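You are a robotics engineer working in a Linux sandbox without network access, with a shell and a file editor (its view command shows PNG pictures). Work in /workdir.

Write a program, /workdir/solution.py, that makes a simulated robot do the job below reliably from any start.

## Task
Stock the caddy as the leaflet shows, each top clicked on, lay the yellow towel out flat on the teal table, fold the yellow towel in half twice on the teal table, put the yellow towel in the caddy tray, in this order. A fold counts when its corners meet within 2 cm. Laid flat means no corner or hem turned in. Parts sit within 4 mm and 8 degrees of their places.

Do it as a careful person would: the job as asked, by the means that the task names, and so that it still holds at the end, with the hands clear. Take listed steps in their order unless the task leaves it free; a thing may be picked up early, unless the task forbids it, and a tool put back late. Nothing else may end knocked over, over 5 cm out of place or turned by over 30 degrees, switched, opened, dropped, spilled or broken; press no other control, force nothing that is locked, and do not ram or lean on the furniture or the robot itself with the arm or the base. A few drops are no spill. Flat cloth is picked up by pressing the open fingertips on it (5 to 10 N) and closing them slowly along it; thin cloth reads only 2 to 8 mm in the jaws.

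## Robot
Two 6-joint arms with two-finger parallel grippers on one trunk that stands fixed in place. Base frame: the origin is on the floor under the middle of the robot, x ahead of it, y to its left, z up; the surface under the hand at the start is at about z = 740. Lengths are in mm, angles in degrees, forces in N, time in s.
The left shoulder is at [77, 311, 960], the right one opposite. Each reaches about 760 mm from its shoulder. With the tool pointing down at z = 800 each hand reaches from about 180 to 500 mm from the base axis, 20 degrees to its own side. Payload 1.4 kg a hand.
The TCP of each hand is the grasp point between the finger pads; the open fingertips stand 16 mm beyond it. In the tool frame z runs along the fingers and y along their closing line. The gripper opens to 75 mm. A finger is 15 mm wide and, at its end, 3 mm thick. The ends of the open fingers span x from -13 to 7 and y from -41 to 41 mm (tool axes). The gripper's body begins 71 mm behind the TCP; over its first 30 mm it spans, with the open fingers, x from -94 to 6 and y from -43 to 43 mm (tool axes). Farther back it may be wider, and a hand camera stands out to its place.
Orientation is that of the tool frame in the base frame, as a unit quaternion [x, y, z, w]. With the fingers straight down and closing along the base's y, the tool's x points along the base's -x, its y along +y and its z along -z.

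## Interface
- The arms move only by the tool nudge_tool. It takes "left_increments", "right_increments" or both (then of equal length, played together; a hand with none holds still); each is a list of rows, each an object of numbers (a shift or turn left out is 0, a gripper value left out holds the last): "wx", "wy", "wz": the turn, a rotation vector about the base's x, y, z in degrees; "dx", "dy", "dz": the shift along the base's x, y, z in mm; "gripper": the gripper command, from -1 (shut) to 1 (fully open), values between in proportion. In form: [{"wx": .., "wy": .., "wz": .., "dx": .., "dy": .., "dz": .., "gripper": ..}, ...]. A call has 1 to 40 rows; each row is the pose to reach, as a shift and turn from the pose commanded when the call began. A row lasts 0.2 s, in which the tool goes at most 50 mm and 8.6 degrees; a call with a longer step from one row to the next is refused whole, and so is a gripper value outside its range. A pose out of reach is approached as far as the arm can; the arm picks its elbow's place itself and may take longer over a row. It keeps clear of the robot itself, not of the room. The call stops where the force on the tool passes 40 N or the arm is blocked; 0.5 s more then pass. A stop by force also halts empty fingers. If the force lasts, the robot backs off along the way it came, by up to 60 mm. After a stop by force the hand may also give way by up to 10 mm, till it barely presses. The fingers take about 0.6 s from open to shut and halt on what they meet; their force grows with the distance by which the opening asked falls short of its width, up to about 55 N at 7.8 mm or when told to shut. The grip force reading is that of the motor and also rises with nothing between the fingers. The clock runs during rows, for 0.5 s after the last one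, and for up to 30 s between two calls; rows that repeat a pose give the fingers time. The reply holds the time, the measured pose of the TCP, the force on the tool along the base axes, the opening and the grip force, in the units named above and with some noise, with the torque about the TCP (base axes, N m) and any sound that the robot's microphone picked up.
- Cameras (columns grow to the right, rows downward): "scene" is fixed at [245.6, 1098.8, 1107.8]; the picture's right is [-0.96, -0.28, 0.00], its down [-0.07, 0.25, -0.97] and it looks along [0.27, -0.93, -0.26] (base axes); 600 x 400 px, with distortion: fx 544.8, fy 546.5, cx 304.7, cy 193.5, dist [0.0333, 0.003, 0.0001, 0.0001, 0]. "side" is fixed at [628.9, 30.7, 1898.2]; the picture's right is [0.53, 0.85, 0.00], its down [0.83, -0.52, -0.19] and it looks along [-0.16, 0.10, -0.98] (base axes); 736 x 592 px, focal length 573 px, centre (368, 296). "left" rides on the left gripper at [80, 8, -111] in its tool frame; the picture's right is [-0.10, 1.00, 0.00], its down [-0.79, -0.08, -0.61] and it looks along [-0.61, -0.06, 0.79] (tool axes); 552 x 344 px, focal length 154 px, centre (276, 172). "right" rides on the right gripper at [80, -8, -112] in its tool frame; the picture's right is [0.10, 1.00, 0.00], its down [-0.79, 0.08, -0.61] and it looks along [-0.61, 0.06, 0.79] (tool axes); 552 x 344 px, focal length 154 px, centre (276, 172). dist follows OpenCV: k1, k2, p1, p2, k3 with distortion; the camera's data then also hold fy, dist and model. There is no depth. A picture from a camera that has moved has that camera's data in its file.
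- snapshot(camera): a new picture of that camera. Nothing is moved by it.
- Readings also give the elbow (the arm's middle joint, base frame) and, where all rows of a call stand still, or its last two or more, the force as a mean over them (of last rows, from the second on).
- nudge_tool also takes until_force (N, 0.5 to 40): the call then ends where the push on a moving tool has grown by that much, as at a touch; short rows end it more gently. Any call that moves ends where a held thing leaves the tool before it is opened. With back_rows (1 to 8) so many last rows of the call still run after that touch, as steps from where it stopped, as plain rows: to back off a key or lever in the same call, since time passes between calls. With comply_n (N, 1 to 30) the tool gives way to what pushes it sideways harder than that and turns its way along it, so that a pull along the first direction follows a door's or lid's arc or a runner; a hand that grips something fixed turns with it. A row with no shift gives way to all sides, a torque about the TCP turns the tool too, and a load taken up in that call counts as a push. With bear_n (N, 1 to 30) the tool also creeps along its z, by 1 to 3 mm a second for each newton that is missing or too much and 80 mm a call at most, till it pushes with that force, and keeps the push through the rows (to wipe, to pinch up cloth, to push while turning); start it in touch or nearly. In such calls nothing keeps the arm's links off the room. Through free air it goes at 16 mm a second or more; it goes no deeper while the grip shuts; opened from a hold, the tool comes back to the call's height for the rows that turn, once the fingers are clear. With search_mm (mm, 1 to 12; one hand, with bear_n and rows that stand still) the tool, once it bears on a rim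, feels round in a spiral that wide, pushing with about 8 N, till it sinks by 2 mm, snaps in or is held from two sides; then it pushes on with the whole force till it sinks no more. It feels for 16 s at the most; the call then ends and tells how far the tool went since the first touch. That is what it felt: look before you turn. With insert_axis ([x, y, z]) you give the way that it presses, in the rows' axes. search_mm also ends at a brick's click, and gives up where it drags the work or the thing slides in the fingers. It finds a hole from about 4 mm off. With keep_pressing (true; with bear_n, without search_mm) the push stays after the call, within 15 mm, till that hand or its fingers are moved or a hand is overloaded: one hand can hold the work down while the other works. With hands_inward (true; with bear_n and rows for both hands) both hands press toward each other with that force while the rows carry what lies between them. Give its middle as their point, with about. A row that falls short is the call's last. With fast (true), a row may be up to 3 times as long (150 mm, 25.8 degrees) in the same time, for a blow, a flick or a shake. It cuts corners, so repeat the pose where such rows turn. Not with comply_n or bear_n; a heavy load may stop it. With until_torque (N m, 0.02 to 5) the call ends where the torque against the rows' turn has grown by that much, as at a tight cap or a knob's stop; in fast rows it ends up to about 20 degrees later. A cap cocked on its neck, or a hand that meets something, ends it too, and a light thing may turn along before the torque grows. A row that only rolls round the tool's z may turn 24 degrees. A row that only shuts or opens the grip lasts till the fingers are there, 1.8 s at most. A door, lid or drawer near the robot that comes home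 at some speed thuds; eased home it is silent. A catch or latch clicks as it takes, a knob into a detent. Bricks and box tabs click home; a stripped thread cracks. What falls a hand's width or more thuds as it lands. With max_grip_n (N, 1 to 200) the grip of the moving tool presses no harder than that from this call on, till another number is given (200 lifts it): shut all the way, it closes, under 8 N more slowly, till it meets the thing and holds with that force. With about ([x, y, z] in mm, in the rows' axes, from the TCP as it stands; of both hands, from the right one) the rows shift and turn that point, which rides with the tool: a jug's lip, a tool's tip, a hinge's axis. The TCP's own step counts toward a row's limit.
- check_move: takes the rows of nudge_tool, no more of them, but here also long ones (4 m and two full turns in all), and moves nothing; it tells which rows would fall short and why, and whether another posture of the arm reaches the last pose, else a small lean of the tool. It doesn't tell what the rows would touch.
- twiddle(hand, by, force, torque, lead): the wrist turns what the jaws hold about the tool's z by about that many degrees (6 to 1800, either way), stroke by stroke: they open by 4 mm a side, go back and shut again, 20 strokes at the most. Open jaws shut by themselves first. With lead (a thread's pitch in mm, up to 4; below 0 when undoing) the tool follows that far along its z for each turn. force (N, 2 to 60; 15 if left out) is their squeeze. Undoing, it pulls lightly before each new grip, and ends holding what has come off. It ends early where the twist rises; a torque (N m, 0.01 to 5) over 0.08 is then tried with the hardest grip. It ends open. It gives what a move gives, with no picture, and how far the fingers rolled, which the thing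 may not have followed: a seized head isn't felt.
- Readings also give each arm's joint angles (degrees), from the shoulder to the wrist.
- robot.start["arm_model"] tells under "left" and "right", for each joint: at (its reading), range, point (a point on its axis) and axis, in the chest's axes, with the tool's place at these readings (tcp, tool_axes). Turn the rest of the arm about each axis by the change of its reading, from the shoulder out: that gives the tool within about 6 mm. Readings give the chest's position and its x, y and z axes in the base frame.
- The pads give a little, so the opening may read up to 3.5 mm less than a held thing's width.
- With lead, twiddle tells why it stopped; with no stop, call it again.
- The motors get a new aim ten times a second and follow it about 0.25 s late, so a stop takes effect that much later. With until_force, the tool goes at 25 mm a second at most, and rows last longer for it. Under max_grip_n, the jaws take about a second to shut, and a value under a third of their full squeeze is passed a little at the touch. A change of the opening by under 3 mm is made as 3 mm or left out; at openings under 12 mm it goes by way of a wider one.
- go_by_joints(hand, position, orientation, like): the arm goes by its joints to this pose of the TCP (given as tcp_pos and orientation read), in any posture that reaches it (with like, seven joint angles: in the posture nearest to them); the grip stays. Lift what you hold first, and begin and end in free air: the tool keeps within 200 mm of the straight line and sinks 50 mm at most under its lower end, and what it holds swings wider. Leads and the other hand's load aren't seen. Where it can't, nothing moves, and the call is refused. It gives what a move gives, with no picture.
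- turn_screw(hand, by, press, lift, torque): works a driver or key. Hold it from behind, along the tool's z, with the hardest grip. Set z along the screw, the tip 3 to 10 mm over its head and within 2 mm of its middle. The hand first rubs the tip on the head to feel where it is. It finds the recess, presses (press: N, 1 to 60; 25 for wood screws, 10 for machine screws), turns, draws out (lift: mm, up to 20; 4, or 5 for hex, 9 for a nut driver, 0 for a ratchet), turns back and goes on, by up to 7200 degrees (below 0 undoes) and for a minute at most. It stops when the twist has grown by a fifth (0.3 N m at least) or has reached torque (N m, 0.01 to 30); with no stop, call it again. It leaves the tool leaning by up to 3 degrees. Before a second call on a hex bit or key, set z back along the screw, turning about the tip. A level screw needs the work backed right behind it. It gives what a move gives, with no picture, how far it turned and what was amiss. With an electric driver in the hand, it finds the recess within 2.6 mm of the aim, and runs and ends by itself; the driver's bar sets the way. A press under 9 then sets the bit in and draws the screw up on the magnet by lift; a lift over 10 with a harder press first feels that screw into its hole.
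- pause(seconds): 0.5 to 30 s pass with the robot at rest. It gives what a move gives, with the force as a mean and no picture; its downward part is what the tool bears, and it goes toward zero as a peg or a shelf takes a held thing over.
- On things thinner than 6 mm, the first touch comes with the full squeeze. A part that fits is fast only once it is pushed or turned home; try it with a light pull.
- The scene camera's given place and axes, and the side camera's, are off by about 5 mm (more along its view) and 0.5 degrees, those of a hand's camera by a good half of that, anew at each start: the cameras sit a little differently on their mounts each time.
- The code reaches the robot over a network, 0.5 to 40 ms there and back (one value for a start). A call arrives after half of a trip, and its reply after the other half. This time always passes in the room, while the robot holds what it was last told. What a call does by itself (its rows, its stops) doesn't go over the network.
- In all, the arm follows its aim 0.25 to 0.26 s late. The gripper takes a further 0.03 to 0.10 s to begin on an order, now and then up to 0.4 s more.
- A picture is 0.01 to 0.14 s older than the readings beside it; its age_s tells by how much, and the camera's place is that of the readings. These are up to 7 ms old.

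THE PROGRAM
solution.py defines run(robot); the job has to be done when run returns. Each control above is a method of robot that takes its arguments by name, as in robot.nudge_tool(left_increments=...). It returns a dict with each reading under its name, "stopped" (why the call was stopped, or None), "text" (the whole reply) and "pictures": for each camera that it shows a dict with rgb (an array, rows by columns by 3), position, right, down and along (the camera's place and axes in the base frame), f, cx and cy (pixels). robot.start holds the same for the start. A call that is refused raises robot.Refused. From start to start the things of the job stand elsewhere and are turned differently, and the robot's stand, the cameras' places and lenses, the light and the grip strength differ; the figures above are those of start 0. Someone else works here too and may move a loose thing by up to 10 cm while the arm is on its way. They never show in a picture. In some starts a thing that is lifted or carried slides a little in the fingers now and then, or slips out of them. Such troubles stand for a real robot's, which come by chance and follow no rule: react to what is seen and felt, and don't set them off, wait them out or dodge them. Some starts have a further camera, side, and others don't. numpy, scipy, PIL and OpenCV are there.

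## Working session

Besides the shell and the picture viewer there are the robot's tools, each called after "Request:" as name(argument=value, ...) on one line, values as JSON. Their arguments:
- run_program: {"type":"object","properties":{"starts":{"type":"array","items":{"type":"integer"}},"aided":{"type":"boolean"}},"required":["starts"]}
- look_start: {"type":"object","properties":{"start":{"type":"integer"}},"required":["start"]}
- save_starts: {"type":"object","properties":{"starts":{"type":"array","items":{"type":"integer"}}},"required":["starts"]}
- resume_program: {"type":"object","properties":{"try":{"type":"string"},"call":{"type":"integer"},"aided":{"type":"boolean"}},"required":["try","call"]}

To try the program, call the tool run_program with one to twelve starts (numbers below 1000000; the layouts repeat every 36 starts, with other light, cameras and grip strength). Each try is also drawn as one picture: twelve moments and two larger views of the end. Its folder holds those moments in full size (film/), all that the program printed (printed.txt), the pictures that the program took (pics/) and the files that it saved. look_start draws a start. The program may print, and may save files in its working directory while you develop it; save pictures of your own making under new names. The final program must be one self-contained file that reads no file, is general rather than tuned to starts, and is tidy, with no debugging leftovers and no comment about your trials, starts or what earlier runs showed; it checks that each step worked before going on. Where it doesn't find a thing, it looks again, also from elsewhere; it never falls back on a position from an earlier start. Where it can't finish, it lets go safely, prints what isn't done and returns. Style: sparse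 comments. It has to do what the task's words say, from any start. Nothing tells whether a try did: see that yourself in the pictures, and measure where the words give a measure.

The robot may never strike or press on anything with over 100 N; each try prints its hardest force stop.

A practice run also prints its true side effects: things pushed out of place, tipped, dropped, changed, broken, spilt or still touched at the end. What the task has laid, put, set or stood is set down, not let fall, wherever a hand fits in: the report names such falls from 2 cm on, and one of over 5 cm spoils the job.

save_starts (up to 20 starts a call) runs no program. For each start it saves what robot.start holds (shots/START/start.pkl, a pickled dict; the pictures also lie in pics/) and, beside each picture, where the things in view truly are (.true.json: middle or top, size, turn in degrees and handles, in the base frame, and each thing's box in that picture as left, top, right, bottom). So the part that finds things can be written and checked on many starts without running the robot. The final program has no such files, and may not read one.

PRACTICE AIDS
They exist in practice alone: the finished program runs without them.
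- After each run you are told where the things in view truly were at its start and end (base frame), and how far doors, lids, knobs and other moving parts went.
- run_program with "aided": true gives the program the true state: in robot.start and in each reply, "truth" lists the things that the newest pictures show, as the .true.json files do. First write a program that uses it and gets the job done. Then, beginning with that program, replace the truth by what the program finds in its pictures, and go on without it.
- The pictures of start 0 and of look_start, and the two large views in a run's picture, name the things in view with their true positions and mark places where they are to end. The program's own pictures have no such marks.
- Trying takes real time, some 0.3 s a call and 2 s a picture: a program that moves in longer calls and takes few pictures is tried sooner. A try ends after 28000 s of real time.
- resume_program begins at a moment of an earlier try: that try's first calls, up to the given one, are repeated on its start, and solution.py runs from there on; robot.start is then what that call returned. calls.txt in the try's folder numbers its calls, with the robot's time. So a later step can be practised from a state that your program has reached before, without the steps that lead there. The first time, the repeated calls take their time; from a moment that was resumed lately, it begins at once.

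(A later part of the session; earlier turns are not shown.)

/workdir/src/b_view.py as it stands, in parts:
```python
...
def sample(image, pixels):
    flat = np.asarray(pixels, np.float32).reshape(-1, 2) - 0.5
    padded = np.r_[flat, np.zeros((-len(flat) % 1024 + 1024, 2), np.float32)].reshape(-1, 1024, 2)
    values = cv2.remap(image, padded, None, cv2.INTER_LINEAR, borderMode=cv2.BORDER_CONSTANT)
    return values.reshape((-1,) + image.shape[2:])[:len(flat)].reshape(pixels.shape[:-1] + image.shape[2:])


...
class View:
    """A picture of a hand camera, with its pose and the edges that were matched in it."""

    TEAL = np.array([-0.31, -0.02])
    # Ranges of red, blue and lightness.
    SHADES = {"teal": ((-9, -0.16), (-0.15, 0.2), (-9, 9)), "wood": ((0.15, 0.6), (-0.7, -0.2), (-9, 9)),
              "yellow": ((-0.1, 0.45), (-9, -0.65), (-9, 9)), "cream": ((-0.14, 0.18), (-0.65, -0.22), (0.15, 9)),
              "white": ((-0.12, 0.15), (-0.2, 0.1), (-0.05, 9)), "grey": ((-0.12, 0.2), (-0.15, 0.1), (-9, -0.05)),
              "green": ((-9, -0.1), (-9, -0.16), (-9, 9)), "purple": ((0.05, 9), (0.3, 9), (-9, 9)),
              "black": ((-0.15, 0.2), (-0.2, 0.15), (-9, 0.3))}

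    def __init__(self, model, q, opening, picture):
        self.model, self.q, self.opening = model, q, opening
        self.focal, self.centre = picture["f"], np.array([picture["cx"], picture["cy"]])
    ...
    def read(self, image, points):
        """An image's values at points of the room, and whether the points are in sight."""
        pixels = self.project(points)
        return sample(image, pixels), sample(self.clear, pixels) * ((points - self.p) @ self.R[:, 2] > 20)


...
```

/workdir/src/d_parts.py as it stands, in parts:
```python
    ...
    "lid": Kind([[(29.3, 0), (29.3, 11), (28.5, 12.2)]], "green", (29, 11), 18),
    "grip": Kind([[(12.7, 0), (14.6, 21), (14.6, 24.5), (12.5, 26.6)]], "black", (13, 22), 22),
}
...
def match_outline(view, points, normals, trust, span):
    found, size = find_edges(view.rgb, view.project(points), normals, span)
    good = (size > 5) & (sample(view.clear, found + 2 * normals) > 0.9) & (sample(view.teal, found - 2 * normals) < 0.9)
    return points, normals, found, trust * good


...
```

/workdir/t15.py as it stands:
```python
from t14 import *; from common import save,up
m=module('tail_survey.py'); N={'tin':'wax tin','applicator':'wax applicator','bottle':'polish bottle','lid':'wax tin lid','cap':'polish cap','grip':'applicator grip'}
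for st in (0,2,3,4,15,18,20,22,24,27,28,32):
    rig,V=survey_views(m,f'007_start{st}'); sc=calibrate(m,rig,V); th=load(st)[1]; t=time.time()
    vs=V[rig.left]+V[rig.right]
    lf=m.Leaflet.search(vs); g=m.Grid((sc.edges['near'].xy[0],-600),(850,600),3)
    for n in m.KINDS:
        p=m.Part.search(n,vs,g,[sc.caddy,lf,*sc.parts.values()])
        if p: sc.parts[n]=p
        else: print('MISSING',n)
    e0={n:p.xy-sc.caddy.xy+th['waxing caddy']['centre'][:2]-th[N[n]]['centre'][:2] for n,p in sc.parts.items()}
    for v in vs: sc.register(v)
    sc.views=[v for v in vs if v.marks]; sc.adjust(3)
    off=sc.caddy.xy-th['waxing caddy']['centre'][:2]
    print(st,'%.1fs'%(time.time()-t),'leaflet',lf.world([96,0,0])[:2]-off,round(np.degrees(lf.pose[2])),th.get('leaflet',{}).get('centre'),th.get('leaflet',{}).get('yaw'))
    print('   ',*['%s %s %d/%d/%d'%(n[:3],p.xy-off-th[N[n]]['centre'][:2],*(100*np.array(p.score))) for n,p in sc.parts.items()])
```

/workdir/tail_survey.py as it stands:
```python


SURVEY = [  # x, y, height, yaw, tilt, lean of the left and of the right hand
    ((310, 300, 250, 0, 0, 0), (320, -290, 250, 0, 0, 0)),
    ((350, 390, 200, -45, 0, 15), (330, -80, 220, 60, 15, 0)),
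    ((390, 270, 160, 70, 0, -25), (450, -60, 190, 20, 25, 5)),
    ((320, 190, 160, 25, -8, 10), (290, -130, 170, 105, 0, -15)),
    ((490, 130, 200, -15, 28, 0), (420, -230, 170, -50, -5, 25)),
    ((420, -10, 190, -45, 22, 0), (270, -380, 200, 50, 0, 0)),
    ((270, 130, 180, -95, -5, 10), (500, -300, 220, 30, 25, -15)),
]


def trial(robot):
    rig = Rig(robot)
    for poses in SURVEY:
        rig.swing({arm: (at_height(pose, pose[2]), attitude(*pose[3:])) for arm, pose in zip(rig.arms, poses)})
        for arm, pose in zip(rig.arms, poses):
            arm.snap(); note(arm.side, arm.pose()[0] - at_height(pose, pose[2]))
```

View /workdir/v/a.png

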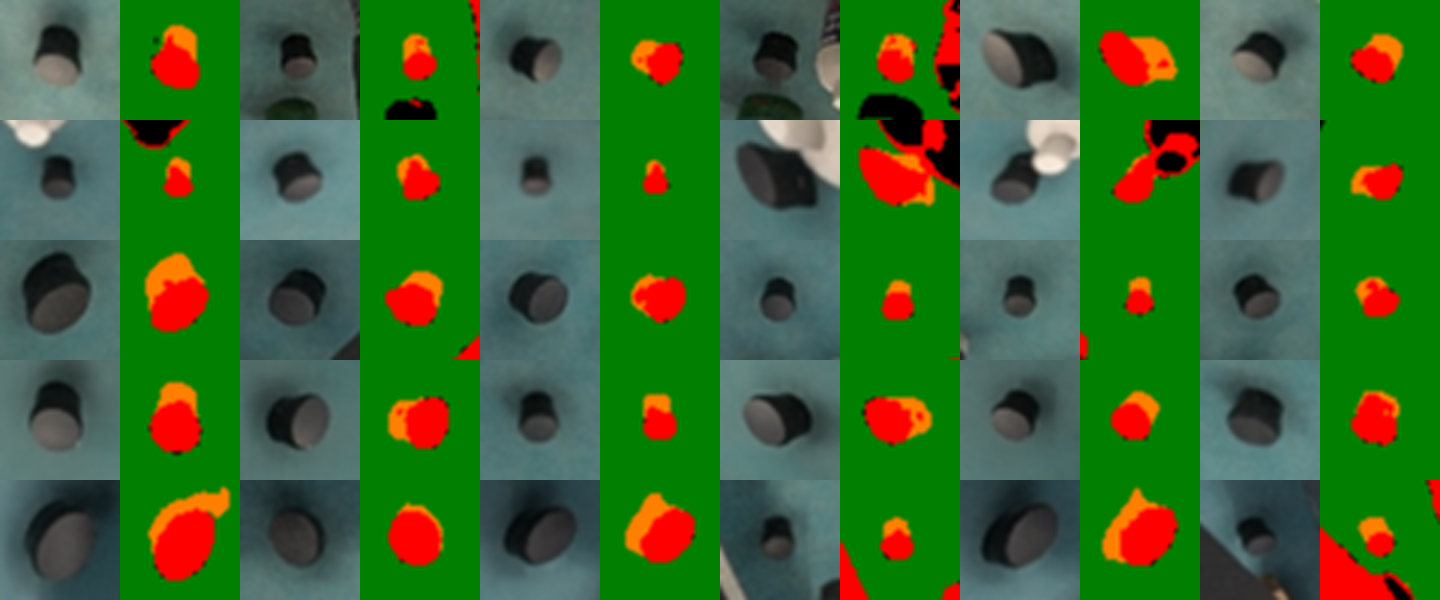

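```bash
cd /workdir && python3 - <<'E'
p='src/b_view.py'; s=open(p).read()
s=s.replace('"teal": ((-9, -0.16), (-0.15, 0.2), (-9, 9))','"teal": ((-9, -0.16), (-0.15, 0.2), (-1.2, 9))')
open(p,'w').write(s)
p='src/d_parts.py'; s=open(p).read()
s=s.replace("(size > 5) & (sample(view.clear, found + 2 * normals) > 0.9) & (sample(view.teal, found - 2 * normals) < 0.9)","(size > 6) & (sample(view.clear, found + 2 * normals) > 0.9)").replace('"black", (13, 22)','"black", (14, 20)')
open(p,'w').write(s)
E
python3 t15.py | grep -v leaflet
```

```text
    tin [0.7 0. ] 79/86/20 cap [ 0.3 -0.8] 91/90/8 bot [0.6 0.1] 56/78/17 app [ 2.2 -0.1] 84/94/28 lid [ 1.7 -0.6] 71/82/0 gri [-0.3 -0.2] 77/89/41
    tin [ 0.1 -0.4] 70/95/15 cap [ 0.  -0.5] 92/92/19 bot [ 0.1 -0.6] 41/83/25 app [0.4 0.6] 90/96/25 lid [-0.3  0.5] 91/80/0 gri [-0.4  0. ] 66/98/27
    tin [ 0.5 -0.4] 91/78/6 cap [ 0.3 -0.4] 91/80/28 bot [ 0.3 -0.6] 66/79/43 app [ 0.9 -0.3] 92/96/20 lid [ 0.6 -0.9] 92/92/0 gri [-0.3 -0.5] 86/77/31
    tin [ 0.  -1.3] 83/86/8 cap [ 1.4 -1.7] 72/95/23 bot [1.5 0.2] 58/83/20 app [ 1.  -0.3] 91/99/0 lid [ 0.4 -0.6] 88/90/0 gri [ 0.7 -1. ] 51/93/17
    tin [ 0.1 -0.4] 77/88/24 cap [-0.3  0.1] 87/90/7 bot [-0.   0.4] 72/73/37 app [-0.3  0.1] 92/98/25 lid [ 0.  -0.8] 92/72/4 gri [-0.2  0.1] 81/83/23
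    tin [0.6 0.7] 80/81/25 cap [ 0.8 -1.4] 89/88/15 bot [ 1.7 -0.7] 58/83/29 app [ 0.3 -1. ] 92/98/37 lid [ 0.4 -0.6] 79/85/0 gri [-0.2 -0.3] 74/97/39
    tin [ 0.3 -0.4] 82/80/4 cap [0.7 0.4] 88/94/34 bot [1.3 0.4] 49/72/33 app [0.3 0.3] 93/95/17 lid [ 1.6 -0.6] 84/80/0 gri [-0.3 -0.4] 78/97/31
    tin [0.7 0.2] 81/88/17 cap [-0.3 -1. ] 91/72/7 bot [-0.1  0.3] 72/73/20 app [ 1.3 -0.4] 90/99/26 lid [ 1.3 -0.9] 84/83/0 gri [-1.1 -1.1] 81/100/32
    tin [ 1.2 -0.7] 78/85/20 cap [ 0.2 -0.4] 66/69/19 bot [ 0.9 -0.6] 62/82/28 app [ 0.4 -0.5] 90/83/15 lid [ 0.5 -0.3] 93/94/1 gri [0.5 0. ] 78/97/40
    tin [ 1.6 -0.6] 80/92/10 cap [ 0.1 -0.6] 89/89/13 bot [ 2.1 -1. ] 48/90/8 app [-0. -1.] 91/95/5 lid [ 0.5 -0.6] 80/93/0 gri [ 0.6 -0.9] 71/98/21
    tin [ 1.5 -1.2] 78/91/8 cap [ 0.2 -0.7] 90/91/28 bot [ 0.9 -0.1] 59/85/24 app [2.3 0.3] 85/97/0 lid [ 1.8 -1. ] 75/92/0 gri [ 0.4 -1.1] 74/99/16
    tin [0.5 0.1] 75/86/17 cap [-0.1  0.3] 91/91/26 bot [ 1.5 -0.6] 55/80/19 app [ 0. -1.] 92/97/31 lid [ 0.8 -0.2] 58/78/0 gri [ 0.4 -1.1] 72/99/30
```

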